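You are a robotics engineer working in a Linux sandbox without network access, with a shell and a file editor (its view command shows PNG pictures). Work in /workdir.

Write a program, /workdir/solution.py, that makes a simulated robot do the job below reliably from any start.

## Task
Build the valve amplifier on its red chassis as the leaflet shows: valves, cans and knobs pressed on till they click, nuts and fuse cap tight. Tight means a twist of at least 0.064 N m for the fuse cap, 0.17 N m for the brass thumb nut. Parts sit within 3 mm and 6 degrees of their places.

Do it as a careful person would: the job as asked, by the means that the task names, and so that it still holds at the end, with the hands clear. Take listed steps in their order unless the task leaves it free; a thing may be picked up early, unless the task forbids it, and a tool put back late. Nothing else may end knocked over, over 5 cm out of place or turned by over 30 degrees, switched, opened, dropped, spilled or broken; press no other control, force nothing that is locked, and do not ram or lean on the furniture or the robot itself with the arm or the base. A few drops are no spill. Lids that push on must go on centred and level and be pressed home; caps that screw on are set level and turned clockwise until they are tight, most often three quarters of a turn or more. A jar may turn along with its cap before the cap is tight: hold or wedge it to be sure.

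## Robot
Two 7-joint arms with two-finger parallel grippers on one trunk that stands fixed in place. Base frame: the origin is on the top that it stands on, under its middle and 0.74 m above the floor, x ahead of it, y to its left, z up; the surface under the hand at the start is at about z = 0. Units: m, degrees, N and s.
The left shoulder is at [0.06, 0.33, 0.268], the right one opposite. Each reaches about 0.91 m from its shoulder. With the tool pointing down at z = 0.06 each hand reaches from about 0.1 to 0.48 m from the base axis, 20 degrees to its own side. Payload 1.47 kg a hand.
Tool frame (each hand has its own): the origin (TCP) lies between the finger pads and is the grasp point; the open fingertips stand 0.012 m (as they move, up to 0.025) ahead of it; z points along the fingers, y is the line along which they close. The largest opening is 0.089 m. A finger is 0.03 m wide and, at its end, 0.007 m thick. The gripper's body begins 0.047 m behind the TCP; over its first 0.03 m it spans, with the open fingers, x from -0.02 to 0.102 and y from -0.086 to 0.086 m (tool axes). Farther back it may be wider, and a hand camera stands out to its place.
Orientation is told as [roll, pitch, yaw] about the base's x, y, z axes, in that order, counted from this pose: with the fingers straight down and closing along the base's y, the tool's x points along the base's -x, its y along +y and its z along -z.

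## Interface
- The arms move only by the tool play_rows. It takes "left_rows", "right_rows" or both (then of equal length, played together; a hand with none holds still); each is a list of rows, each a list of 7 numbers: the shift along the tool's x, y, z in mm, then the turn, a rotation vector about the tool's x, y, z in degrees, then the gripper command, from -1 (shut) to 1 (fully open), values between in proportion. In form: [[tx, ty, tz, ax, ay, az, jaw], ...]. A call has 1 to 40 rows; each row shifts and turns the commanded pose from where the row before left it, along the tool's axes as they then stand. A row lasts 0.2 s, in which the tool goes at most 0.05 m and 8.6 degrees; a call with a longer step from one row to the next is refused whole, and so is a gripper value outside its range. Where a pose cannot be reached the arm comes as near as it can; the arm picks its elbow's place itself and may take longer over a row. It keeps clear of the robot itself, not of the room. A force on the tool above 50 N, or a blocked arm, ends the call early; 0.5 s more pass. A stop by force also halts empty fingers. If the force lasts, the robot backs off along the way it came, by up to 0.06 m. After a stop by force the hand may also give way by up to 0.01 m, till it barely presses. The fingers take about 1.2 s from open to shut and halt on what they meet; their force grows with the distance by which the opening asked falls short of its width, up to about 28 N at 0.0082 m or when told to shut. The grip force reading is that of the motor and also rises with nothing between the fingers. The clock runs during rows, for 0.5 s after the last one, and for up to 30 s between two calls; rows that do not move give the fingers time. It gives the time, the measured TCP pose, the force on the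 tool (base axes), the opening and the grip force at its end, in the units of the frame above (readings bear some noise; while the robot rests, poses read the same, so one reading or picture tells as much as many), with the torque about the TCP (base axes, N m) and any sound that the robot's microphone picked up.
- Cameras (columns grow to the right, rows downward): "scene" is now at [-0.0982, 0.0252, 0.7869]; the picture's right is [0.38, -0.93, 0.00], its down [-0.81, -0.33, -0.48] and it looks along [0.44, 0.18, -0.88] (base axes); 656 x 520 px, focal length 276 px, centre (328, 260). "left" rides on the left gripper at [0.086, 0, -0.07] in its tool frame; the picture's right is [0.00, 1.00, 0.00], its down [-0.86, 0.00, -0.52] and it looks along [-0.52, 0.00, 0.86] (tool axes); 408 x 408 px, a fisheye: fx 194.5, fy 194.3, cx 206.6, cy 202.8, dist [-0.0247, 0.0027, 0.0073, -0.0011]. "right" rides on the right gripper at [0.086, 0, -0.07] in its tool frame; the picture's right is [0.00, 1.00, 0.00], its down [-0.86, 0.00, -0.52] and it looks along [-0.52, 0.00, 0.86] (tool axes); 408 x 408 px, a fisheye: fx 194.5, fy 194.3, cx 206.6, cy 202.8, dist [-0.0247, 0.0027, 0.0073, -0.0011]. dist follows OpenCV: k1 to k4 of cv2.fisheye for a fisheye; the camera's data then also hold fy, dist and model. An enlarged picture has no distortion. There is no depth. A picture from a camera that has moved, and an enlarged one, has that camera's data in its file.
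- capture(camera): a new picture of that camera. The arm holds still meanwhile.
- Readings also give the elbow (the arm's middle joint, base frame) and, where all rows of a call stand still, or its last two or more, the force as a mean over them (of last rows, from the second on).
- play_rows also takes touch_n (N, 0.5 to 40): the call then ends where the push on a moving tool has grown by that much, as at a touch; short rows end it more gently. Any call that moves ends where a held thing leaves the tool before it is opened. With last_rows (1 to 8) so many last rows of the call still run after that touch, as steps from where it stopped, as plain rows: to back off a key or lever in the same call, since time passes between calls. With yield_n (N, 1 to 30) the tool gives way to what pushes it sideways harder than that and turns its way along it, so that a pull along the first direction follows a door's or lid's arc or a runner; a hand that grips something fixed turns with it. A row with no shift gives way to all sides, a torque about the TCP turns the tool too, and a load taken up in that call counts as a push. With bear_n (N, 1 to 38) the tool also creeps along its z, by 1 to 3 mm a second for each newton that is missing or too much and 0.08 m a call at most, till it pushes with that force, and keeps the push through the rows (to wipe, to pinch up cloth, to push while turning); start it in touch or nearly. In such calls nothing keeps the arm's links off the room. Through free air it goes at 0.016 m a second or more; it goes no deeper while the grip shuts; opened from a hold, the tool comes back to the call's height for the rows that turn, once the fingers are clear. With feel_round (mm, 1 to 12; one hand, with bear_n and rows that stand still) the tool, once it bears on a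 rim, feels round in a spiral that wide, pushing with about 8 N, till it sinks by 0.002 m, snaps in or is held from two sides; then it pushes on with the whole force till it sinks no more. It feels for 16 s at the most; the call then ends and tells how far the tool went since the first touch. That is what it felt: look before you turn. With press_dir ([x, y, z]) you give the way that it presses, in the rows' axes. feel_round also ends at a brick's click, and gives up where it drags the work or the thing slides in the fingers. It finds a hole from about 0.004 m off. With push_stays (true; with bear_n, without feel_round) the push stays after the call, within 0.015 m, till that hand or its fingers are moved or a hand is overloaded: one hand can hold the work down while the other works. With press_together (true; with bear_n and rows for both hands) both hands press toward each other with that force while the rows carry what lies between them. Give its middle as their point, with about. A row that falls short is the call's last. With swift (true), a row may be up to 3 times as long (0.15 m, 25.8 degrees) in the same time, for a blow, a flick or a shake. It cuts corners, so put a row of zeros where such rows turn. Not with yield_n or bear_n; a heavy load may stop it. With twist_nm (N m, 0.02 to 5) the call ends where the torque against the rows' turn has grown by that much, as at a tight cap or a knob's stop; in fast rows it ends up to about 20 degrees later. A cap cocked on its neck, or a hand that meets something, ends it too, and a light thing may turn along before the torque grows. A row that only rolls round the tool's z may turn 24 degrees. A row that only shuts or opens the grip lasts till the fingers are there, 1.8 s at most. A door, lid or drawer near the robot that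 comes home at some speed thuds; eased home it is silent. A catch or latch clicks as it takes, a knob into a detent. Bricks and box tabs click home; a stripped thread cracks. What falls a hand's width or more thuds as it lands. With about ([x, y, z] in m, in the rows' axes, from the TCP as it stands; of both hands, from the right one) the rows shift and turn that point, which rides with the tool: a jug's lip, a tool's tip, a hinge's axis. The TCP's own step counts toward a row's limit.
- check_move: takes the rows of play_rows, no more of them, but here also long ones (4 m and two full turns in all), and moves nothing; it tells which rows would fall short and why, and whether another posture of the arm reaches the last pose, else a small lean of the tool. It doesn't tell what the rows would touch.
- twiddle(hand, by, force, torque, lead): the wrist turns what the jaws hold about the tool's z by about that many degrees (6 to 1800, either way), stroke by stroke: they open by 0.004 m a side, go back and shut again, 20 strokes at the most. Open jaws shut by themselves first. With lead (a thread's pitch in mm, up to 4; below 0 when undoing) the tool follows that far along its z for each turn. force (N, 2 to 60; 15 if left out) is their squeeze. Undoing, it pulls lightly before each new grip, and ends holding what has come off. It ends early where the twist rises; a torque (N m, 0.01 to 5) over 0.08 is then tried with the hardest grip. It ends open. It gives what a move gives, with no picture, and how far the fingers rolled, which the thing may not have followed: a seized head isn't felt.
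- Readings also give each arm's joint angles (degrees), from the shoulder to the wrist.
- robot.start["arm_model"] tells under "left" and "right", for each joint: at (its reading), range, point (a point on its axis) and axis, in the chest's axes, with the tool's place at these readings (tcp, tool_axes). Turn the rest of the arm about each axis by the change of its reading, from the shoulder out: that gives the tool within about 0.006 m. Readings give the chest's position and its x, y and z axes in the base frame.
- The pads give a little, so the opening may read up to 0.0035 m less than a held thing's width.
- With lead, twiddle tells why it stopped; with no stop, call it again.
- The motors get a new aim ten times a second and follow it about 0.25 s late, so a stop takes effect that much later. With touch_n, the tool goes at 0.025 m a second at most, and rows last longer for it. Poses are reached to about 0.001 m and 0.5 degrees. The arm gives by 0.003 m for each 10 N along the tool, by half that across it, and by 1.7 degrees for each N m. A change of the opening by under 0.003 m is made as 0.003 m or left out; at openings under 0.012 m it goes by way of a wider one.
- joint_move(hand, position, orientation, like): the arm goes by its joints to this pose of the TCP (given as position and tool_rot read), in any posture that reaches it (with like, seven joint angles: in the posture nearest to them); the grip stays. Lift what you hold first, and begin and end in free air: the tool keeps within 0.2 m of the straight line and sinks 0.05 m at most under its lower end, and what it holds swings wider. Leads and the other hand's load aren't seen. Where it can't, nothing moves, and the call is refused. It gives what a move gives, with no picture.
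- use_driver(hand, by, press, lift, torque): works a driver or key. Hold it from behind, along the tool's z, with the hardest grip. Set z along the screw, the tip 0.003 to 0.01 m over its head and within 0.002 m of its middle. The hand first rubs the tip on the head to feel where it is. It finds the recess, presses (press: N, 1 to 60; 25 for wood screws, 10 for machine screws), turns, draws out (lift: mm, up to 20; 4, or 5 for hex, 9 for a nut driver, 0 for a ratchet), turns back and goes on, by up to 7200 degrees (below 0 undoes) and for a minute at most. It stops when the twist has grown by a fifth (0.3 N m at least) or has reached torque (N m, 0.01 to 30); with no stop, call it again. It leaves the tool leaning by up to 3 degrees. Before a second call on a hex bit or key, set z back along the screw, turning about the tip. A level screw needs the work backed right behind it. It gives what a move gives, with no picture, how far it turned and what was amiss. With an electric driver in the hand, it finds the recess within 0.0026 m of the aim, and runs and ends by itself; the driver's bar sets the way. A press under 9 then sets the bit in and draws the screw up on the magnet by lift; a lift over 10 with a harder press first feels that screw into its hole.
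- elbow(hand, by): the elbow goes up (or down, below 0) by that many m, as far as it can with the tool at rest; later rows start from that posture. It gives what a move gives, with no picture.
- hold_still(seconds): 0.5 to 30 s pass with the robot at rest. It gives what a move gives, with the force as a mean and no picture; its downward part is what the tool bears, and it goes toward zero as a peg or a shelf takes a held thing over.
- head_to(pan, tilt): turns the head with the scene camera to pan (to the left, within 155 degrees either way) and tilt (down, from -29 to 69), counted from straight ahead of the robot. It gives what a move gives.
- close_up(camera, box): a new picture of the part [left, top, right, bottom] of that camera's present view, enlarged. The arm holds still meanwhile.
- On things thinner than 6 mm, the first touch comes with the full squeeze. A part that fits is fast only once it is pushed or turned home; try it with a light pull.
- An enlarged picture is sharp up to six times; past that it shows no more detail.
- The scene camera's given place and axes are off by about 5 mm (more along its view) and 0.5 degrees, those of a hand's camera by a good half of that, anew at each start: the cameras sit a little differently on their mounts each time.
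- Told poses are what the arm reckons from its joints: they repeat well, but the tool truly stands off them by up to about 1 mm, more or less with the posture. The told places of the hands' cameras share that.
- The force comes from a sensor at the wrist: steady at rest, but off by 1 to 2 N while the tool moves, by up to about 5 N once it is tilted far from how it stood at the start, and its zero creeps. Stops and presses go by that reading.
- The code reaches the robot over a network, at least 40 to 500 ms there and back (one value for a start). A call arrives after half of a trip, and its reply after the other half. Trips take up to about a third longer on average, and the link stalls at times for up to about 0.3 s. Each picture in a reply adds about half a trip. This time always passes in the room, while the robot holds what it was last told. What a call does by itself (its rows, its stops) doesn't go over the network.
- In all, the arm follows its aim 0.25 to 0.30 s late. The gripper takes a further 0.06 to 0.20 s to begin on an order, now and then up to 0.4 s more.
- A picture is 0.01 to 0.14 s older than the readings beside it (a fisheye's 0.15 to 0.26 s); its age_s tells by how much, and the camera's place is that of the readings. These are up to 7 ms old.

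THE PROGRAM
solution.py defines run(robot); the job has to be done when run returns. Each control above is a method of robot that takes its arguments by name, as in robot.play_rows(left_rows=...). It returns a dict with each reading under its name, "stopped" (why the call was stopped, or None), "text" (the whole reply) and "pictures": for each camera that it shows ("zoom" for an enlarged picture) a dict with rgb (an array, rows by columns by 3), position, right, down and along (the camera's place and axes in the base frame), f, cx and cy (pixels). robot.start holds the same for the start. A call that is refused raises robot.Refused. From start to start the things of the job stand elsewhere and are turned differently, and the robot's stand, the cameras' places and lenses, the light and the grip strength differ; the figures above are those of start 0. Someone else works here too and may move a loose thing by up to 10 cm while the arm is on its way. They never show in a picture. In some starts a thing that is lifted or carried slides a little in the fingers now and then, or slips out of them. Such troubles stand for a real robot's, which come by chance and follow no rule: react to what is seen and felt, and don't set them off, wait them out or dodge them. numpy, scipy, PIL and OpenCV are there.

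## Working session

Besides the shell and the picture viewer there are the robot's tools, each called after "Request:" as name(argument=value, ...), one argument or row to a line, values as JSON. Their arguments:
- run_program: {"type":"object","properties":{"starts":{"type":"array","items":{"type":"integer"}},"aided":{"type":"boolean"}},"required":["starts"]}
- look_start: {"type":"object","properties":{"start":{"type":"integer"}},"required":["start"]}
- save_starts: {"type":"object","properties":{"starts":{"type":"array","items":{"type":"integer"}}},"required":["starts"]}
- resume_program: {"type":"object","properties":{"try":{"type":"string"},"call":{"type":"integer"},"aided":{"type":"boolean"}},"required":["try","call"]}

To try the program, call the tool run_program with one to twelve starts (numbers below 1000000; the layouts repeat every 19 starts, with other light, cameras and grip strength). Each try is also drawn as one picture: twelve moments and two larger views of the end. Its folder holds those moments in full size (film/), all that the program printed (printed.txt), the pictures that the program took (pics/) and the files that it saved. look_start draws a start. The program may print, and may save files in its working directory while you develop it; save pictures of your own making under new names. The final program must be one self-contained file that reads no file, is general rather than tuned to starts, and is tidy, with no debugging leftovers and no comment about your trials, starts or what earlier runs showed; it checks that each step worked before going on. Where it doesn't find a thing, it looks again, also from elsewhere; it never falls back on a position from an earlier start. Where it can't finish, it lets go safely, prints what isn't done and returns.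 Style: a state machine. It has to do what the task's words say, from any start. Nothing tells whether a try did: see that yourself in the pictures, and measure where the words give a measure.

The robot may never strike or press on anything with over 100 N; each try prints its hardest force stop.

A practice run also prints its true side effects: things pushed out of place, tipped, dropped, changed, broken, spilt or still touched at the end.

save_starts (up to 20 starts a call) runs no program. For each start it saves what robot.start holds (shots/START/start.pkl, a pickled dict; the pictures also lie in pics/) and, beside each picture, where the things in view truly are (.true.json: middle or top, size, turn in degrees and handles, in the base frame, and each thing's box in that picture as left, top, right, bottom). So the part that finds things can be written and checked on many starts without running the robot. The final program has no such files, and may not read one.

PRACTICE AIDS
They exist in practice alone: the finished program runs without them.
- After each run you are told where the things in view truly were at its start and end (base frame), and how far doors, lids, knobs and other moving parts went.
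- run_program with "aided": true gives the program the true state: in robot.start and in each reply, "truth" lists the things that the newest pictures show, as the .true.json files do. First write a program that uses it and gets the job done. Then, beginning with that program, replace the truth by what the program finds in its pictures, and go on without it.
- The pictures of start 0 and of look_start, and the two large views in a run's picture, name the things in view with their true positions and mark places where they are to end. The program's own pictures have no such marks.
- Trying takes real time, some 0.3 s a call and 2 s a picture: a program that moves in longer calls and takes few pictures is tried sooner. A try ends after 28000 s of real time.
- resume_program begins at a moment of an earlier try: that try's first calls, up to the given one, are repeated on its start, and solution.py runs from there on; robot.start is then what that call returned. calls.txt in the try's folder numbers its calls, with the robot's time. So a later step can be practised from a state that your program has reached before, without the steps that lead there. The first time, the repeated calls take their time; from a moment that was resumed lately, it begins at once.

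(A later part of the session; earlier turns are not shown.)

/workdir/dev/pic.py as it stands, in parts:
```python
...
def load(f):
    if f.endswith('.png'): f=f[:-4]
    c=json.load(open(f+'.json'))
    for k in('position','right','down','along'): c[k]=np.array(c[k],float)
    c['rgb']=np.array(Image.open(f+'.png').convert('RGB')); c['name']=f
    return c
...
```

Request:
run_program(
  starts=[124,126,127,128,130,131,136,129,132,137,138,139],
  aided=true,
)

```text
start 124: the program ran to its end; ended at 1977 s after 1003 calls; force stops 0; side effects: none; picture: runs/030_start124/film.png
truly, at the start (base frame, m): amplifier chassis middle [0.29, 0.231, 0.077], turned -147.0 degrees; fuse middle [0.23, 0.01, 0.025], turned -90.0 degrees; valve guard middle [0.375, -0.07, 0.02], turned -90.0 degrees; small valve middle [0.338, 0.464, 0.02], turned 93.0 degrees; screening can middle [0.337, 0.552, 0.023], turned 47.0 degrees; power valve middle [0.305, 0.01, 0.053], turned -90.0 degrees; small valve middle [0.296, 0.461, 0.019], turned 30.0 degrees; screening can middle [0.363, 0.41, 0.023], turned -174.0 degrees; power valve middle [0.284, -0.094, 0.024], turned 51.0 degrees; rectifier valve middle [0.144, -0.038, 0.015], turned -62.0 degrees; cream knob middle [0.147, 0.535, 0.01], turned 135.0 degrees; cream knob middle [0.386, 0.466, 0.019], turned 139.0 degrees; cream knob middle [0.205, 0.571, 0.019], turned -149.0 degrees; fuse cap middle [0.347, -0.248, 0.011], turned 97.0 degrees; brass thumb nut middle [0.22, -0.2, 0.016], turned -179.0 degrees; brass thumb nut middle [0.28, -0.211, 0.011], turned -112.0 degrees
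truly, at the end (base frame, m): amplifier chassis middle [0.29, 0.231, 0.077], turned -146.0 degrees; fuse middle [0.182, 0.231, 0.061], turned 150.0 degrees; valve guard middle [0.288, 0.236, 0.138], turned 34.0 degrees; small valve middle [0.317, 0.255, 0.075], turned -162.0 degrees; screening can middle [0.317, 0.255, 0.077], turned 70.0 degrees; power valve middle [0.267, 0.222, 0.088], turned -144.0 degrees; small valve middle [0.355, 0.281, 0.075], turned -85.0 degrees; screening can middle [0.355, 0.281, 0.077], turned -102.0 degrees; power valve middle [0.222, 0.192, 0.088], turned 9.0 degrees; rectifier valve middle [0.321, 0.184, 0.082], turned 19.0 degrees; cream knob middle [0.296, 0.304, 0.059], turned 133.0 degrees; cream knob middle [0.25, 0.273, 0.057], turned -75.0 degrees; cream knob middle [0.342, 0.334, 0.057], turned 71.0 degrees; fuse cap middle [0.182, 0.231, 0.066], turned -162.0 degrees; brass thumb nut middle [0.188, 0.17, 0.148], turned 41.0 degrees; brass thumb nut middle [0.386, 0.301, 0.148], turned 52.0 degrees
first small valve t=368 put_down
first nut: the left hand did not get there: stopped in row 8 (left hand): the held thing left the tool; the commanded pose is now the measured one
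first nut t=906 !thud@346 Xfit@346 tight0.26@2216
second nut: the part left the fingers
second nut t=1211 search Xpick@466 search tight0.28@2214
fuse cap t=1680 tight0.26@1073
middle knob: the part left the fingers
middle knob t=1796 Xfit@860
left knob: the right hand did not get there: out of reach
left knob t=1841 Xinspect@901
right knob t=1972 search search search search
The amplifier is built.
end t=1977 calls=1003 real=4031 cpu=142

start 126: the program ran to its end; ended at 1425 s after 1473 calls; force stops 0; side effects: none; picture: runs/030_start126/film.png
truly, at the start (base frame, m): amplifier chassis middle [0.275, 0.225, 0.077], turned -90.0 degrees; fuse middle [0.23, 0.01, 0.025], turned -90.0 degrees; valve guard middle [0.375, -0.07, 0.02], turned -90.0 degrees; small valve middle [0.346, 0.47, 0.02], turned -36.0 degrees; screening can middle [0.361, 0.392, 0.023], turned -177.0 degrees; power valve middle [0.31, 0.048, 0.024], turned -128.0 degrees; small valve middle [0.246, 0.422, 0.02], turned 46.0 degrees; screening can middle [0.278, 0.596, 0.023], turned 35.0 degrees; power valve middle [0.282, -0.103, 0.025], turned -107.0 degrees; rectifier valve middle [0.1, -0.044, 0.015], turned -10.0 degrees; cream knob middle [0.393, 0.583, 0.019], turned -1.0 degrees; cream knob middle [0.196, 0.587, 0.019], turned -77.0 degrees; cream knob middle [0.294, 0.541, 0.019], turned 147.0 degrees; fuse cap middle [0.23, -0.045, 0.025], turned -90.0 degrees; brass thumb nut middle [0.254, -0.2, 0.016], turned 58.0 degrees; brass thumb nut middle [0.223, -0.129, 0.016], turned 3.0 degrees
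truly, at the end (base frame, m): amplifier chassis middle [0.275, 0.225, 0.077], turned -90.0 degrees; fuse middle [0.23, 0.01, 0.025], turned -90.0 degrees; valve guard middle [0.301, 0.209, 0.104], turned -89.0 degrees; small valve middle [0.27, 0.261, 0.075], turned -57.0 degrees; screening can middle [0.27, 0.261, 0.077], turned 130.0 degrees; power valve middle [0.27, 0.146, 0.088], turned 117.0 degrees; small valve middle [0.27, 0.306, 0.076], turned 30.0 degrees; screening can middle [0.27, 0.307, 0.077], turned -70.0 degrees; power valve middle [0.269, 0.201, 0.088], turned 126.0 degrees; rectifier valve middle [0.332, 0.225, 0.082], turned 157.0 degrees; cream knob middle [0.393, 0.583, 0.019], turned -1.0 degrees; cream knob middle [0.196, 0.587, 0.019], turned -77.0 degrees; cream knob middle [0.294, 0.541, 0.019], turned 147.0 degrees; fuse cap middle [0.23, -0.045, 0.025], turned -90.0 degrees; brass thumb nut middle [0.254, -0.2, 0.016], turned 58.0 degrees; brass thumb nut middle [0.223, -0.129, 0.016], turned 3.0 degrees
guard: the right hand did not get there: stopped in row 7 (right hand): the held thing left the tool; the commanded pose is now the measured one
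guard: no valve guard was found
guard: no valve guard was found
guard: no valve guard was found
guard: no valve guard was found
guard: no valve guard was found
guard: no valve guard was found
guard: no valve guard was found
guard: no valve guard was found
guard: no valve guard was found
guard: no valve guard was found
guard: no valve guard was found
guard: no valve guard was found
guard: no valve guard was found
Not done: guard, first nut, second nut, fuse, fuse cap, middle knob, left knob, right knob
end t=1424 calls=1473 real=3374 cpu=328  Xfit@321 search search search search search search search Xsearch@414 search search search search search search Xsearch@500 search search search search search search Xsearch@587 !out of reach@588 search search search search search search Xsearch@679 search search search search search search Xsearch@765 search search search search search search Xsearch@851 !out of reach@852 search search search search search search Xsearch@945 search search search search search search Xsearch@1031 search search search search search search Xsearch@1117 !out of reach@1118 search search search search search search Xsearch@1210 search search search search search search Xsearch@1298 search search search search search search Xsearch@1384 !out of reach@1385 search search search search search search Xsearch@1471

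start 127: the program ran to its end; ended at 1346 s after 769 calls; force stops 0; side effects: none; picture: runs/030_start127/film.png
truly, at the start (base frame, m): amplifier chassis middle [0.303, 0.228, 0.077], turned 16.0 degrees; fuse middle [0.23, 0.01, 0.025], turned -90.0 degrees; valve guard middle [0.375, -0.07, 0.02], turned -90.0 degrees; small valve middle [0.223, 0.313, 0.011], turned -80.0 degrees; screening can middle [0.357, 0.609, 0.021], turned -31.0 degrees; power valve middle [0.305, 0.01, 0.053], turned -90.0 degrees; small valve middle [0.345, 0.529, 0.02], turned -65.0 degrees; screening can middle [0.414, 0.43, 0.022], turned 66.0 degrees; power valve middle [0.257, -0.143, 0.024], turned 52.0 degrees; rectifier valve middle [0.251, -0.06, 0.024], turned -119.0 degrees; cream knob middle [0.259, 0.593, 0.019], turned 26.0 degrees; cream knob middle [0.196, 0.491, 0.019], turned -40.0 degrees; cream knob middle [0.244, 0.515, 0.019], turned -173.0 degrees; fuse cap middle [0.172, -0.041, 0.011], turned 170.0 degrees; brass thumb nut middle [0.199, -0.111, 0.016], turned -32.0 degrees; brass thumb nut middle [0.202, -0.183, 0.016], turned -162.0 degrees
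truly, at the end (base frame, m): amplifier chassis middle [0.303, 0.228, 0.077], turned 16.0 degrees; fuse middle [0.406, 0.195, 0.061], turned 10.0 degrees; valve guard middle [0.304, 0.223, 0.138], turned -164.0 degrees; small valve middle [0.27, 0.214, 0.075], turned -121.0 degrees; screening can middle [0.27, 0.214, 0.077], turned -18.0 degrees; power valve middle [0.38, 0.244, 0.088], turned -40.0 degrees; small valve middle [0.226, 0.202, 0.075], turned 89.0 degrees; screening can middle [0.226, 0.201, 0.077], turned -22.0 degrees; power valve middle [0.329, 0.23, 0.088], turned -119.0 degrees; rectifier valve middle [0.288, 0.282, 0.082], turned -120.0 degrees; cream knob middle [0.328, 0.176, 0.057], turned 109.0 degrees; cream knob middle [0.222, 0.146, 0.058], turned -161.0 degrees; cream knob middle [0.275, 0.161, 0.058], turned -140.0 degrees; fuse cap middle [0.406, 0.196, 0.066], turned -115.0 degrees; brass thumb nut middle [0.19, 0.191, 0.148], turned -139.0 degrees; brass thumb nut middle [0.419, 0.255, 0.148], turned -167.0 degrees
first small valve: the fingers met something on their way to the part
first small valve t=306 Xpick@158
second small valve t=383 search
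first nut t=754 tight0.27@2299
second nut t=940 tight0.26@2223
fuse cap t=1222 tight0.17@1094
The amplifier is built.
end t=1346 calls=769 real=2551 cpu=120

start 128: the program ran to its end; ended at 1521 s after 814 calls; force stops 0; side effects: none; picture: runs/030_start128/film.png
truly, at the start (base frame, m): amplifier chassis middle [0.275, 0.225, 0.077], turned -90.0 degrees; fuse middle [0.23, 0.01, 0.025], turned -90.0 degrees; valve guard middle [0.375, -0.07, 0.02], turned -90.0 degrees; small valve middle [0.208, 0.442, 0.02], turned 170.0 degrees; screening can middle [0.372, 0.391, 0.023], turned -17.0 degrees; power valve middle [0.305, 0.01, 0.053], turned -90.0 degrees; small valve middle [0.303, 0.465, 0.02], turned 107.0 degrees; screening can middle [0.241, 0.6, 0.023], turned 23.0 degrees; power valve middle [0.084, -0.108, 0.016], turned -169.0 degrees; rectifier valve middle [0.294, -0.108, 0.024], turned -121.0 degrees; cream knob middle [0.303, 0.611, 0.014], turned -10.0 degrees; cream knob middle [0.249, 0.511, 0.019], turned -53.0 degrees; cream knob middle [0.199, 0.401, 0.019], turned 89.0 degrees; fuse cap middle [0.222, -0.196, 0.021], turned 82.0 degrees; brass thumb nut middle [0.292, -0.186, 0.016], turned -96.0 degrees; brass thumb nut middle [0.23, -0.155, 0.016], turned -90.0 degrees
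truly, at the end (base frame, m): amplifier chassis middle [0.275, 0.225, 0.077], turned -90.0 degrees; fuse middle [0.216, 0.135, 0.061], turned -52.0 degrees; valve guard middle [0.27, 0.225, 0.138], turned 90.0 degrees; small valve middle [0.27, 0.306, 0.075], turned -61.0 degrees; screening can middle [0.27, 0.261, 0.077], turned -71.0 degrees; power valve middle [0.27, 0.201, 0.088], turned -70.0 degrees; small valve middle [0.27, 0.261, 0.075], turned -69.0 degrees; screening can middle [0.27, 0.307, 0.077], turned 111.0 degrees; power valve middle [0.27, 0.147, 0.088], turned 173.0 degrees; rectifier valve middle [0.331, 0.225, 0.082], turned 143.0 degrees; cream knob middle [0.218, 0.325, 0.058], turned 163.0 degrees; cream knob middle [0.218, 0.27, 0.058], turned 17.0 degrees; cream knob middle [0.218, 0.215, 0.058], turned -119.0 degrees; fuse cap middle [0.216, 0.135, 0.066], turned 85.0 degrees; brass thumb nut middle [0.27, 0.106, 0.148], turned 109.0 degrees; brass thumb nut middle [0.27, 0.344, 0.148], turned -113.0 degrees
guard: the part did not go home
guard t=582 Xfit@316
first nut t=785 tight0.30@2184
second nut: the right hand did not get there: stopped in row 8 (right hand): the held thing left the tool; the commanded pose is now the measured one
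second nut t=1035 !thud@436 Xfit@436 search tight0.39@2186
fuse cap t=1379 tight0.13@1079
The amplifier is built.
end t=1521 calls=814 real=3263 cpu=118

start 130: the program ran to its end; ended at 1697 s after 910 calls; force stops 0; side effects: none; picture: runs/030_start130/film.png
truly, at the start (base frame, m): amplifier chassis middle [0.284, 0.204, 0.077], turned 176.0 degrees; valve guard middle [0.375, -0.07, 0.02], turned -90.0 degrees; small valve middle [0.273, 0.563, 0.02], turned 10.0 degrees; screening can middle [0.251, 0.438, 0.023], turned 2.0 degrees; power valve middle [0.305, 0.01, 0.053], turned -90.0 degrees; small valve middle [0.145, 0.563, 0.011], turned -5.0 degrees; screening can middle [0.381, 0.478, 0.023], turned -84.0 degrees; power valve middle [0.302, 0.058, 0.024], turned 175.0 degrees; rectifier valve middle [0.334, -0.117, 0.024], turned 23.0 degrees; cream knob middle [0.352, 0.401, 0.019], turned 30.0 degrees; cream knob middle [0.141, 0.5, 0.01], turned 151.0 degrees; cream knob middle [0.309, 0.55, 0.019], turned -105.0 degrees; fuse cap middle [0.259, -0.106, 0.021], turned -69.0 degrees; brass thumb nut middle [0.304, -0.215, 0.011], turned -9.0 degrees; brass thumb nut middle [0.176, -0.17, 0.011], turned 98.0 degrees; amplifier leaflet middle [0.581, 0.171, 0.133], turned -87.0 degrees
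truly, at the end (base frame, m): amplifier chassis middle [0.284, 0.204, 0.077], turned 176.0 degrees; valve guard middle [0.283, 0.209, 0.138], turned 176.0 degrees; small valve middle [0.366, 0.203, 0.075], turned 76.0 degrees; screening can middle [0.366, 0.203, 0.077], turned 41.0 degrees; power valve middle [0.26, 0.211, 0.088], turned -110.0 degrees; small valve middle [0.32, 0.207, 0.075], turned -131.0 degrees; screening can middle [0.32, 0.206, 0.077], turned 29.0 degrees; power valve middle [0.207, 0.214, 0.088], turned -49.0 degrees; rectifier valve middle [0.28, 0.148, 0.082], turned -110.0 degrees; cream knob middle [0.278, 0.262, 0.057], turned 126.0 degrees; cream knob middle [0.333, 0.258, 0.057], turned 79.0 degrees; cream knob middle [0.388, 0.254, 0.057], turned 110.0 degrees; fuse cap middle [0.198, 0.269, 0.066], turned 147.0 degrees; brass thumb nut middle [0.165, 0.217, 0.148], turned -123.0 degrees; brass thumb nut middle [0.403, 0.201, 0.148], turned 37.0 degrees; blue patch lead middle [0.468, 0.593, 0.011]
first nut t=785 put_down tight0.33@2183
second nut t=1131 tight0.30@2274
fuse cap t=1503 tight0.14@1072
right knob: the fingers did not close on the part as they should
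right knob t=1694 Xpick@873 search
The amplifier is built.
end t=1697 calls=910 real=3275 cpu=118

start 131: the program ran to its end; ended at 1321 s after 855 calls; force stops 0; side effects: none; picture: runs/030_start131/film.png
truly, at the start (base frame, m): amplifier chassis middle [0.299, 0.256, 0.077], turned -7.0 degrees; fuse middle [0.23, 0.01, 0.025], turned -90.0 degrees; valve guard middle [0.375, -0.07, 0.02], turned -90.0 degrees; small valve middle [0.303, 0.444, 0.02], turned 67.0 degrees; screening can middle [0.122, 0.425, 0.014], turned 4.0 degrees; power valve middle [0.305, 0.01, 0.053], turned -90.0 degrees; small valve middle [0.26, 0.58, 0.019], turned -48.0 degrees; screening can middle [0.418, 0.462, 0.023], turned -102.0 degrees; power valve middle [0.305, -0.07, 0.053], turned -90.0 degrees; rectifier valve middle [0.27, -0.284, 0.015], turned -52.0 degrees; cream knob middle [0.342, 0.607, 0.01], turned 40.0 degrees; cream knob middle [0.356, 0.402, 0.019], turned -30.0 degrees; cream knob middle [0.332, 0.495, 0.019], turned 111.0 degrees; fuse cap middle [0.23, -0.045, 0.025], turned -90.0 degrees; brass thumb nut middle [0.191, -0.102, 0.016], turned -32.0 degrees; brass thumb nut middle [0.25, -0.112, 0.016], turned -163.0 degrees
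truly, at the end (base frame, m): amplifier chassis middle [0.299, 0.256, 0.077], turned -7.0 degrees; valve guard middle [0.298, 0.251, 0.138], turned 173.0 degrees; small valve middle [0.216, 0.261, 0.075], turned 82.0 degrees; screening can middle [0.217, 0.261, 0.077], turned -72.0 degrees; power valve middle [0.322, 0.248, 0.088], turned -50.0 degrees; small valve middle [0.262, 0.255, 0.075], turned 81.0 degrees; screening can middle [0.262, 0.255, 0.077], turned 13.0 degrees; power valve middle [0.375, 0.241, 0.088], turned -60.0 degrees; rectifier valve middle [0.305, 0.311, 0.082], turned -108.0 degrees; cream knob middle [0.302, 0.198, 0.058], turned -164.0 degrees; cream knob middle [0.192, 0.211, 0.058], turned 125.0 degrees; cream knob middle [0.247, 0.205, 0.057], turned -9.0 degrees; fuse cap middle [0.381, 0.186, 0.066], turned -10.0 degrees; brass thumb nut middle [0.18, 0.265, 0.148], turned 19.0 degrees; brass thumb nut middle [0.416, 0.236, 0.148], turned -146.0 degrees; blue patch lead middle [0.474, 0.587, 0.011]
first nut: the fingers did not close on the part as they should
first nut t=715 Xpick@316 tight0.27@2227
second nut t=959 search tight0.30@2281
fuse cap t=1206 tight0.13@1082
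The amplifier is built.
end t=1322 calls=855 real=2776 cpu=112

start 136: the program ran to its end; ended at 1268 s after 801 calls; force stops 0; side effects: none; picture: runs/030_start136/film.png
truly, at the start (base frame, m): amplifier chassis middle [0.275, 0.225, 0.077], turned -90.0 degrees; fuse middle [0.23, 0.01, 0.025], turned -90.0 degrees; valve guard middle [0.375, -0.07, 0.02], turned -90.0 degrees; small valve middle [0.328, 0.406, 0.02], turned -43.0 degrees; screening can middle [0.419, 0.437, 0.023], turned -12.0 degrees; power valve middle [0.305, 0.01, 0.053], turned -90.0 degrees; small valve middle [0.352, 0.529, 0.02], turned 172.0 degrees; screening can middle [0.385, 0.357, 0.014], turned 38.0 degrees; power valve middle [0.26, -0.216, 0.021], turned -109.0 degrees; rectifier valve middle [0.314, -0.212, 0.02], turned -111.0 degrees; cream knob middle [0.27, 0.5, 0.019], turned -177.0 degrees; cream knob middle [0.272, 0.43, 0.019], turned 144.0 degrees; cream knob middle [0.249, 0.557, 0.019], turned 139.0 degrees; fuse cap middle [0.21, -0.185, 0.021], turned -84.0 degrees; brass thumb nut middle [0.273, -0.117, 0.016], turned 144.0 degrees; brass thumb nut middle [0.181, -0.118, 0.009], turned -114.0 degrees
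truly, at the end (base frame, m): amplifier chassis middle [0.275, 0.225, 0.077], turned -90.0 degrees; fuse middle [0.216, 0.135, 0.061], turned -90.0 degrees; valve guard middle [0.271, 0.225, 0.138], turned -90.0 degrees; small valve middle [0.27, 0.261, 0.075], turned 92.0 degrees; screening can middle [0.27, 0.307, 0.077], turned -140.0 degrees; power valve middle [0.27, 0.201, 0.088], turned -70.0 degrees; small valve middle [0.27, 0.307, 0.075], turned 27.0 degrees; screening can middle [0.27, 0.261, 0.077], turned 134.0 degrees; power valve middle [0.27, 0.147, 0.088], turned 174.0 degrees; rectifier valve middle [0.331, 0.225, 0.082], turned 155.0 degrees; cream knob middle [0.218, 0.215, 0.058], turned -110.0 degrees; cream knob middle [0.218, 0.325, 0.058], turned 113.0 degrees; cream knob middle [0.218, 0.27, 0.058], turned -169.0 degrees; fuse cap middle [0.216, 0.135, 0.066], turned 78.0 degrees; brass thumb nut middle [0.27, 0.106, 0.148], turned 19.0 degrees; brass thumb nut middle [0.27, 0.344, 0.148], turned 94.0 degrees
second small valve t=307 put_down
first nut t=669 tight0.27@2206
second nut t=854 tight0.31@2181
fuse cap t=1153 tight0.22@1088
The amplifier is built.
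end t=1268 calls=801 real=2636 cpu=113

start 129: the program ran to its end; ended at 1505 s after 775 calls; force stops 0; side effects: none; picture: runs/030_start129/film.png
truly, at the start (base frame, m): amplifier chassis middle [0.292, 0.208, 0.077], turned 22.0 degrees; fuse middle [0.23, 0.01, 0.025], turned -90.0 degrees; valve guard middle [0.375, -0.07, 0.02], turned -90.0 degrees; small valve middle [0.277, 0.595, 0.019], turned 7.0 degrees; screening can middle [0.216, 0.594, 0.023], turned 80.0 degrees; power valve middle [0.313, -0.023, 0.024], turned 117.0 degrees; small valve middle [0.408, 0.451, 0.02], turned -85.0 degrees; screening can middle [0.259, 0.333, 0.014], turned 59.0 degrees; power valve middle [0.305, -0.07, 0.053], turned -90.0 degrees; rectifier valve middle [0.211, -0.122, 0.024], turned 13.0 degrees; cream knob middle [0.406, 0.581, 0.019], turned -118.0 degrees; cream knob middle [0.236, 0.446, 0.019], turned 25.0 degrees; cream knob middle [0.323, 0.523, 0.019], turned 18.0 degrees; fuse cap middle [0.324, -0.264, 0.011], turned 90.0 degrees; brass thumb nut middle [0.18, -0.062, 0.009], turned -57.0 degrees; brass thumb nut middle [0.178, -0.181, 0.011], turned 84.0 degrees
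truly, at the end (base frame, m): amplifier chassis middle [0.292, 0.208, 0.077], turned 23.0 degrees; fuse middle [0.398, 0.188, 0.061], turned 30.0 degrees; valve guard middle [0.294, 0.202, 0.138], turned 23.0 degrees; small valve middle [0.261, 0.19, 0.075], turned 60.0 degrees; screening can middle [0.261, 0.19, 0.077], turned -16.0 degrees; power valve middle [0.366, 0.233, 0.088], turned -146.0 degrees; small valve middle [0.218, 0.172, 0.076], turned 114.0 degrees; screening can middle [0.218, 0.172, 0.077], turned -164.0 degrees; power valve middle [0.316, 0.213, 0.088], turned -30.0 degrees; rectifier valve middle [0.271, 0.26, 0.082], turned -133.0 degrees; cream knob middle [0.323, 0.159, 0.057], turned -87.0 degrees; cream knob middle [0.222, 0.117, 0.058], turned -66.0 degrees; cream knob middle [0.273, 0.138, 0.057], turned -111.0 degrees; fuse cap middle [0.398, 0.188, 0.066], turned -83.0 degrees; brass thumb nut middle [0.184, 0.158, 0.148], turned -111.0 degrees; brass thumb nut middle [0.404, 0.249, 0.148], turned -91.0 degrees
second power valve: the right hand did not get there: stopped in row 1 (right hand): the held thing left the tool; the commanded pose is now the measured one
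second power valve t=272 Xpass_over@127 search
first nut t=818 tight0.28@2205
second nut t=1044 tight0.27@2185
fuse cap t=1372 tight0.20@1074
The amplifier is built.
end t=1505 calls=775 real=2871 cpu=118

start 132: the program ran to its end; ended at 1468 s after 867 calls; force stops 0; side effects: none; picture: runs/030_start132/film.png
truly, at the start (base frame, m): amplifier chassis middle [0.296, 0.25, 0.077], turned 178.0 degrees; fuse middle [0.23, 0.01, 0.025], turned -90.0 degrees; valve guard middle [0.375, -0.07, 0.02], turned -90.0 degrees; small valve middle [0.366, 0.579, 0.02], turned 9.0 degrees; screening can middle [0.405, 0.401, 0.023], turned 166.0 degrees; power valve middle [0.316, -0.021, 0.024], turned 128.0 degrees; small valve middle [0.399, 0.49, 0.019], turned -147.0 degrees; screening can middle [0.358, 0.423, 0.023], turned 170.0 degrees; power valve middle [0.305, -0.07, 0.053], turned -90.0 degrees; rectifier valve middle [0.334, -0.228, 0.018], turned -15.0 degrees; cream knob middle [0.254, 0.477, 0.019], turned -65.0 degrees; cream knob middle [0.242, 0.428, 0.019], turned -91.0 degrees; cream knob middle [0.196, 0.451, 0.019], turned -7.0 degrees; fuse cap middle [0.263, -0.152, 0.02], turned -178.0 degrees; brass thumb nut middle [0.177, -0.152, 0.011], turned 80.0 degrees; brass thumb nut middle [0.181, -0.077, 0.011], turned -99.0 degrees
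truly, at the end (base frame, m): amplifier chassis middle [0.296, 0.25, 0.077], turned 178.0 degrees; fuse middle [0.208, 0.313, 0.061], turned -180.0 degrees; valve guard middle [0.295, 0.254, 0.138], turned 178.0 degrees; small valve middle [0.378, 0.252, 0.075], turned 105.0 degrees; screening can middle [0.332, 0.254, 0.077], turned 39.0 degrees; power valve middle [0.272, 0.256, 0.088], turned -18.0 degrees; small valve middle [0.332, 0.253, 0.075], turned 139.0 degrees; screening can middle [0.378, 0.252, 0.077], turned 40.0 degrees; power valve middle [0.218, 0.259, 0.088], turned 120.0 degrees; rectifier valve middle [0.294, 0.194, 0.082], turned -171.0 degrees; cream knob middle [0.398, 0.303, 0.058], turned 9.0 degrees; cream knob middle [0.343, 0.305, 0.058], turned -71.0 degrees; cream knob middle [0.288, 0.307, 0.057], turned 127.0 degrees; fuse cap middle [0.208, 0.313, 0.066], turned 165.0 degrees; brass thumb nut middle [0.177, 0.26, 0.148], turned -31.0 degrees; brass thumb nut middle [0.415, 0.25, 0.148], turned 151.0 degrees
first nut t=679 tight0.28@2184
second nut t=975 tight0.31@2264
fuse cap t=1310 tight0.13@1076
right knob: the fingers did not close on the part as they should
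right knob t=1465 Xpick@830 search
The amplifier is built.
end t=1467 calls=867 real=2932 cpu=119

start 137: the program ran to its end; ended at 1413 s after 761 calls; force stops 0; side effects: none; picture: runs/030_start137/film.png
truly, at the start (base frame, m): amplifier chassis middle [0.291, 0.204, 0.077], turned 176.0 degrees; fuse middle [0.23, 0.01, 0.025], turned -90.0 degrees; valve guard middle [0.375, -0.07, 0.02], turned -90.0 degrees; small valve middle [0.223, 0.531, 0.02], turned 174.0 degrees; screening can middle [0.387, 0.393, 0.023], turned -106.0 degrees; power valve middle [0.306, 0.043, 0.025], turned -97.0 degrees; small valve middle [0.285, 0.452, 0.02], turned 81.0 degrees; screening can middle [0.402, 0.472, 0.023], turned -169.0 degrees; power valve middle [0.305, -0.07, 0.053], turned -90.0 degrees; rectifier valve middle [0.242, -0.103, 0.024], turned 158.0 degrees; cream knob middle [0.379, 0.617, 0.011], turned 10.0 degrees; cream knob middle [0.269, 0.399, 0.019], turned 108.0 degrees; cream knob middle [0.194, 0.434, 0.019], turned 99.0 degrees; fuse cap middle [0.256, -0.196, 0.02], turned 42.0 degrees; brass thumb nut middle [0.181, -0.182, 0.009], turned 7.0 degrees; brass thumb nut middle [0.233, -0.058, 0.016], turned -55.0 degrees
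truly, at the end (base frame, m): amplifier chassis middle [0.291, 0.205, 0.077], turned 176.0 degrees; fuse middle [0.204, 0.269, 0.061], turned -25.0 degrees; valve guard middle [0.292, 0.209, 0.138], turned -4.0 degrees; small valve middle [0.327, 0.208, 0.075], turned 127.0 degrees; screening can middle [0.373, 0.204, 0.077], turned 22.0 degrees; power valve middle [0.267, 0.211, 0.088], turned -39.0 degrees; small valve middle [0.373, 0.204, 0.075], turned 107.0 degrees; screening can middle [0.327, 0.207, 0.078], turned 38.0 degrees; power valve middle [0.214, 0.215, 0.088], turned 121.0 degrees; rectifier valve middle [0.287, 0.149, 0.082], turned -86.0 degrees; cream knob middle [0.285, 0.262, 0.058], turned -123.0 degrees; cream knob middle [0.394, 0.255, 0.058], turned 110.0 degrees; cream knob middle [0.339, 0.259, 0.058], turned 124.0 degrees; fuse cap middle [0.205, 0.269, 0.066], turned 150.0 degrees; brass thumb nut middle [0.172, 0.217, 0.148], turned -149.0 degrees; brass thumb nut middle [0.41, 0.202, 0.148], turned -141.0 degrees
first nut t=719 tight0.28@2182
second nut t=922 tight0.27@2148
fuse cap t=1288 tight0.20@1076
The amplifier is built.
end t=1413 calls=761 real=2857 cpu=113

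start 138: the program ran to its end; ended at 1349 s after 821 calls; force stops 0; side effects: none; picture: runs/030_start138/film.png
truly, at the start (base frame, m): amplifier chassis middle [0.275, 0.225, 0.077], turned -90.0 degrees; fuse middle [0.23, 0.01, 0.025], turned -90.0 degrees; valve guard middle [0.375, -0.07, 0.02], turned -90.0 degrees; small valve middle [0.318, 0.461, 0.019], turned -171.0 degrees; screening can middle [0.284, 0.377, 0.014], turned -90.0 degrees; power valve middle [0.305, 0.01, 0.053], turned -90.0 degrees; small valve middle [0.399, 0.409, 0.02], turned -167.0 degrees; screening can middle [0.323, 0.581, 0.023], turned 68.0 degrees; power valve middle [0.305, -0.07, 0.053], turned -90.0 degrees; rectifier valve middle [0.293, -0.122, 0.024], turned 21.0 degrees; cream knob middle [0.221, 0.503, 0.019], turned -80.0 degrees; cream knob middle [0.179, 0.6, 0.014], turned -36.0 degrees; cream knob middle [0.234, 0.396, 0.019], turned 85.0 degrees; fuse cap middle [0.253, -0.073, 0.021], turned -85.0 degrees; brass thumb nut middle [0.255, -0.199, 0.016], turned -16.0 degrees; brass thumb nut middle [0.079, -0.127, 0.007], turned 168.0 degrees
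truly, at the end (base frame, m): amplifier chassis middle [0.275, 0.225, 0.077], turned -90.0 degrees; fuse middle [0.216, 0.135, 0.061], turned -89.0 degrees; valve guard middle [0.27, 0.226, 0.138], turned -90.0 degrees; small valve middle [0.27, 0.261, 0.075], turned -69.0 degrees; screening can middle [0.27, 0.261, 0.077], turned 15.0 degrees; power valve middle [0.271, 0.201, 0.088], turned -70.0 degrees; small valve middle [0.269, 0.307, 0.075], turned 34.0 degrees; screening can middle [0.27, 0.307, 0.077], turned -130.0 degrees; power valve middle [0.27, 0.147, 0.088], turned -140.0 degrees; rectifier valve middle [0.331, 0.225, 0.082], turned 141.0 degrees; cream knob middle [0.218, 0.325, 0.058], turned -129.0 degrees; cream knob middle [0.218, 0.215, 0.058], turned -160.0 degrees; cream knob middle [0.218, 0.27, 0.058], turned -166.0 degrees; fuse cap middle [0.216, 0.135, 0.066], turned 123.0 degrees; brass thumb nut middle [0.27, 0.106, 0.148], turned -120.0 degrees; brass thumb nut middle [0.27, 0.344, 0.148], turned -158.0 degrees
second can t=506 clear_way put_down put_down
first nut t=743 tight0.27@2181
second nut t=930 tight0.31@2186
fuse cap t=1221 tight0.17@1080
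The amplifier is built.
end t=1349 calls=821 real=2723 cpu=138

start 139: the program ran to its end; ended at 1558 s after 825 calls; force stops 0; side effects: none; picture: runs/030_start139/film.png
truly, at the start (base frame, m): amplifier chassis middle [0.252, 0.224, 0.077], turned -100.0 degrees; fuse middle [0.23, 0.01, 0.025], turned -90.0 degrees; valve guard middle [0.375, -0.07, 0.02], turned -90.0 degrees; small valve middle [0.116, 0.547, 0.011], turned -48.0 degrees; screening can middle [0.406, 0.494, 0.023], turned -16.0 degrees; power valve middle [0.305, -0.024, 0.024], turned -7.0 degrees; small valve middle [0.26, 0.587, 0.019], turned -20.0 degrees; screening can middle [0.236, 0.412, 0.023], turned -19.0 degrees; power valve middle [0.305, -0.07, 0.053], turned -90.0 degrees; rectifier valve middle [0.304, -0.187, 0.024], turned -10.0 degrees; cream knob middle [0.262, 0.533, 0.019], turned -2.0 degrees; cream knob middle [0.208, 0.549, 0.019], turned -170.0 degrees; cream knob middle [0.383, 0.645, 0.01], turned -13.0 degrees; fuse cap middle [0.171, -0.113, 0.011], turned -167.0 degrees; brass thumb nut middle [0.267, -0.122, 0.016], turned 104.0 degrees; brass thumb nut middle [0.216, -0.184, 0.016], turned 76.0 degrees
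truly, at the end (base frame, m): amplifier chassis middle [0.252, 0.224, 0.077], turned -99.0 degrees; valve guard middle [0.247, 0.224, 0.138], turned -100.0 degrees; small valve middle [0.253, 0.26, 0.075], turned -65.0 degrees; screening can middle [0.253, 0.26, 0.077], turned 31.0 degrees; power valve middle [0.244, 0.2, 0.088], turned 128.0 degrees; small valve middle [0.261, 0.305, 0.076], turned 140.0 degrees; screening can middle [0.261, 0.306, 0.077], turned 58.0 degrees; power valve middle [0.234, 0.148, 0.088], turned 130.0 degrees; rectifier valve middle [0.307, 0.214, 0.082], turned -114.0 degrees; cream knob middle [0.203, 0.278, 0.057], turned 91.0 degrees; cream knob middle [0.194, 0.223, 0.058], turned -130.0 degrees; cream knob middle [0.212, 0.332, 0.058], turned -86.0 degrees; fuse cap middle [0.179, 0.145, 0.066], turned 18.0 degrees; brass thumb nut middle [0.228, 0.107, 0.148], turned -124.0 degrees; brass thumb nut middle [0.267, 0.342, 0.148], turned 83.0 degrees; blue patch lead middle [0.468, 0.593, 0.011]
first nut t=758 tight0.33@2184
second nut t=977 tight0.29@2187
fuse cap t=1353 tight0.13@1081
middle knob t=1428 put_down
The amplifier is built.
end t=1558 calls=825 real=2918 cpu=118
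```

```bash
cd /workdir/runs; cat ../dev/f.sh; . ../dev/f.sh; f 030_start126 305 330 230
```

```text
f () 
{ 
    awk -v a=$2 -v b=$3 '{n=$1; gsub(/[\[\]]/,"",n); if (n+0>=a && n+0<=b) print}' $1/log.txt | grep -v "cpu " | sed 's/play_rows //; s/press_dir=\[[^]]*\]//; s/stopped in row \([0-9]*\) ([a-z]* hand):/STOP\1/; s/_rows//g' | cut -c1-${4:-230}
}
305 475.2 right=2  R [267.5,261.5,167.1] [0.1,0.5,-49.9] F[0.1,-0.2,-0.3] T[0.05,-0.01,-0.02] w38.0/0.0 q[56,35,20,81,-12,66,-53]
   [305] == CHOOSE guard
   [305] == INSPECT guard
306 475.2 check_move right=6  every row is in reach
307 477.7 right=6 swift=True  R [337.0,-24.6,225.4] [0.2,0.0,-49.8] F[-0.1,0.1,-0.2] T[-0.01,-0.04,-0.02] w38.0/0.0 q[33,-11,14,129,3,62,-85]
308 477.7 close_up camera=right 
309 477.7 check_move right=13  every row is in reach
310 481.3 right=13 swift=True  R [466.1,-95.8,226.9] [-0.1,0.1,90.1] F[0.0,0.1,-0.3] T[-0.01,-0.02,-0.02] w38.0/0.0 q[14,0,16,117,0,63,120]
311 481.3 close_up camera=right 
   [311] INSPECT valve guard [373.3 -70.6  21.5] -> [373.3 -70.   22.3] [-0.0, 1.0, 0.0] s1.94 err[-1.7  0.   2.3] tilt 90/0
   [311] == PICK guard
312 481.3 check_move right=18  every row is in reach
313 485.6 right=13 swift=True  R [372.2,-70.4,58.9] [-0.1,0.1,-89.7] F[-0.1,-0.1,0.0] T[0.03,-0.04,-0.02] w54.0/0.0 q[19,6,20,142,-4,32,-48]
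314 487.6 right=7 touch_n=4  R [373.9,-69.4,38.9] [-0.1,0.1,-89.7] F[-0.1,-0.1,-0.1] T[0.03,-0.03,-0.01] w54.0/0.0 q[20,10,19,142,-6,29,-46]
315 489.0 right=1  R [373.9,-69.4,39.0] [-0.1,0.2,-90.0] F[-0.3,-0.4,0.7] T[-0.19,-0.08,-0.03] w38.0/28.1 q[20,10,19,142,-6,29,-46]
316 490.0 right=2  R [373.9,-69.7,88.3] [-0.1,0.1,-90.0] F[0.2,0.1,-1.6] T[0.0,0.01,-0.02] w38.0/27.9 q[18,2,21,141,-1,38,-50]
   [316]  R phi90[-14,16]x-1
   [316] == DECIDE guard
   [316] == FIT guard
317 490.0 check_move right=9  every row is in reach
318 492.8 right=9 swift=True  R [209.4,95.9,348.1] [-0.2,-0.1,-10.0] F[-0.2,-0.1,-1.6] T[0.02,-0.04,-0.01] w38.0/27.8 q[36,-6,32,103,3,82,-102]
319 492.8 close_up camera=right 
   [319] CHASSIS 273.5 225.3 -89.92 ([0.275, 0.225, 0.077], -90.0) 
320 492.8 check_move right=15  every row is in reach
321 495.6 right=12 swift=True  R [274.7,225.3,243.1] [0.1,0.0,-90.1] F[-0.2,0.1,-0.5] T[0.0,-0.06,-0.01] w0.0/15.5 q[52,26,23,82,-10,74,-15] STOP7 the held thing left the tool
   [321] SETBACK the right hand did not get there: STOP7 the held thing left the tool; the commanded pose is now the measured one
   [321] == RECOVER guard
322 497.2 right=1  R [274.7,225.1,243.0] [0.1,0.2,-90.1] F[0.0,-0.1,-0.1] T[0.02,-0.03,-0.01] w47.7/0.0 q[51,26,23,82,-10,74,-15]
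   [322] == CHOOSE guard
   [322] == SEARCH guard
323 497.2 check_move right=12  every row is in reach
324 500.8 right=12 swift=True  R [397.6,-453.6,282.1] [0.0,0.0,159.9] F[0.1,-0.3,-0.1] T[0.05,-0.01,-0.01] w47.7/0.0 q[2,-25,-19,130,-8,73,8]
325 500.8 check_move left=9  every row is in reach
326 503.3 left=9 swift=True  L [268.3,260.1,176.0] [-0.2,0.1,-135.2] F[0.3,-0.4,1.0] T[0.05,0.05,0.0] w38.9/0.0 q[1,-54,17,166,14,68,50]
327 503.3 close_up camera=left 
328 503.3 check_move left=9  every row is in reach
329 506.5 left=9 swift=True  L [227.6,215.9,177.1] [-0.3,0.3,84.6] F[-0.1,-0.3,0.9] T[0.05,-0.01,-0.01] w38.9/0.0 q[42,-59,-7,168,-7,70,-55]
330 506.5 close_up camera=left 
   [330] SURVEY [('thumb nut', [222, -130, 17], 1.98), ('thumb nut', [253, -202, 18], 1.97), ('knob', [294, 541, 19], 1.8), ('knob', [392, 583, 18], 1.74), ('knob', [196, 588, 18], 1.58), ('fuse cap', [225, -44, 30], 1.43), ('fuse
   [330] == CHOOSE guard
   [330] == SEARCH guard
```

View /workdir/runs/030_start126/film.png

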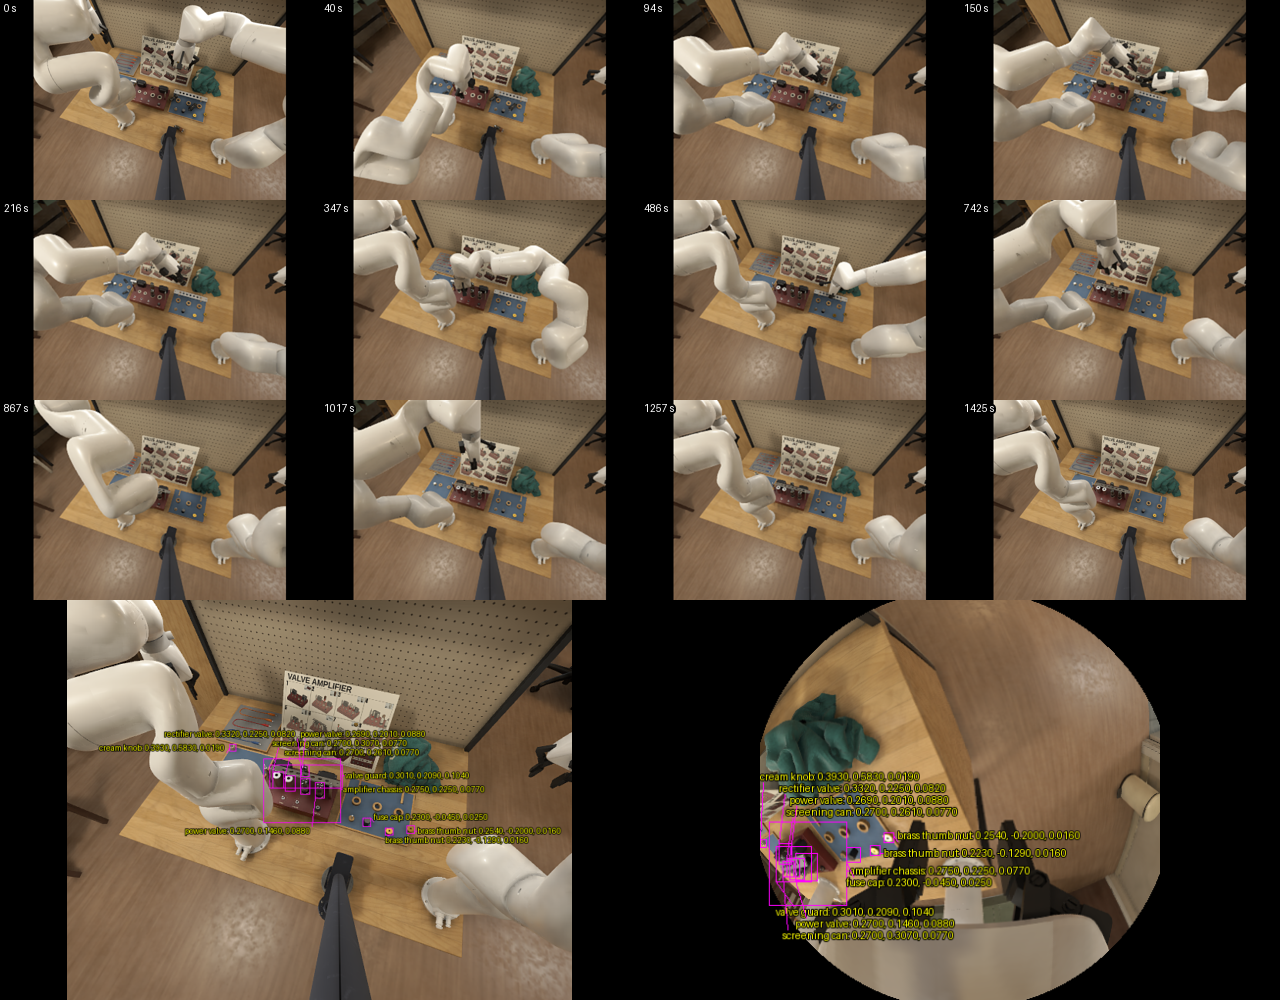

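```bash
cd /workdir/dev; cat r1.py | head -20; grep -n "close_up" ../runs/030_start126/log.txt | awk '{print $1}' | cut -d: -f2 | awk '$1>322 && $1<420' | tr '\n' ' '; python r1.py 030_start126:327,330; python - <<'EOF'
import pickle
R=pickle.load(open('/workdir/runs/030_start126/rec.pkl','rb'))
for r in R:
    if r['n'] in (327,330): print([t for t in r['truth'] if 'guard' in t['name']])
EOF
```

```text
# usage: r1.py run:n,n,n run:n ... -> sheet of recorded pictures
from lib import *
import cv2
ims=[]
for a in sys.argv[1:]:
    run,ns=a.split(':'); rec={r['n']:r for r in pickle.load(open(glob.glob(f'/workdir/runs/{run}/rec.pkl')[0],'rb'))}
    if ns.isalpha() or '_' in ns: ns=[n for n,r in rec.items() if r['tag']==ns]
    else: ns=map(int,ns.split(','))
    for n in ns:
        im=cv2.resize(rec[n]['pic']['rgb'],(300,300),interpolation=cv2.INTER_AREA); cv2.putText(im,f'{run[-3:]}:{n}',(2,12),0,.45,(255,0,255),1,cv2.LINE_AA); ims.append(im)
sheet(ims)
327 330 333 336 339 340 341 342 345 346 347 348 351 352 353 354 357 358 359 360 365 366 367 368 371 372 373 374 377 378 379 380 383 384 385 386 391 392 393 394 397 398 399 400 405 406 407 408 411 412 413 414 417 418 419 [{'name': 'valve guard', 'centre': [0.301, 0.209, 0.104], 'size': [0.26, 0.038, 0.006], 'yaw': -89.0, 'tilt': 29, 'foot_top_z': [0.092, 0.116]}]
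[{'name': 'valve guard', 'centre': [0.301, 0.209, 0.104], 'size': [0.26, 0.038, 0.006], 'yaw': -89.0, 'tilt': 29, 'foot_top_z': [0.092, 0.116]}]
```

View /workdir/dev/pics/m.png

```text
The path /workdir/dev/pics/m.png does not exist. Please provide a valid path.
```

```bash
cd /workdir/dev; grep -n "def sheet" -A8 lib.py; ls -t /workdir/pics/ 2>/dev/null | head -3; sed -i 's/(300,300)/(int(os.environ.get("W",300)),)*2/' r1.py; W=500 python r1.py 030_start126:327,330,333,336
```

```text
33:def sheet(ims,name='m',width=1800):
34-    from PIL import Image
35-    n=width//ims[0].shape[1]//2*2; ims=list(ims)
36-    while len(ims)%n: ims.append(ims[0]*0)
37-    Image.fromarray(np.vstack([np.hstack(ims[i:i+n]) for i in range(0,len(ims),n)])).save(f'/workdir/pics/{name}.png')
38-
39-def cam(e,wood=(5.05,.43,0)):
40-    import types
41-    return types.SimpleNamespace(error=e,wood=np.array(wood))
m.png
m2.png
m1.png
```

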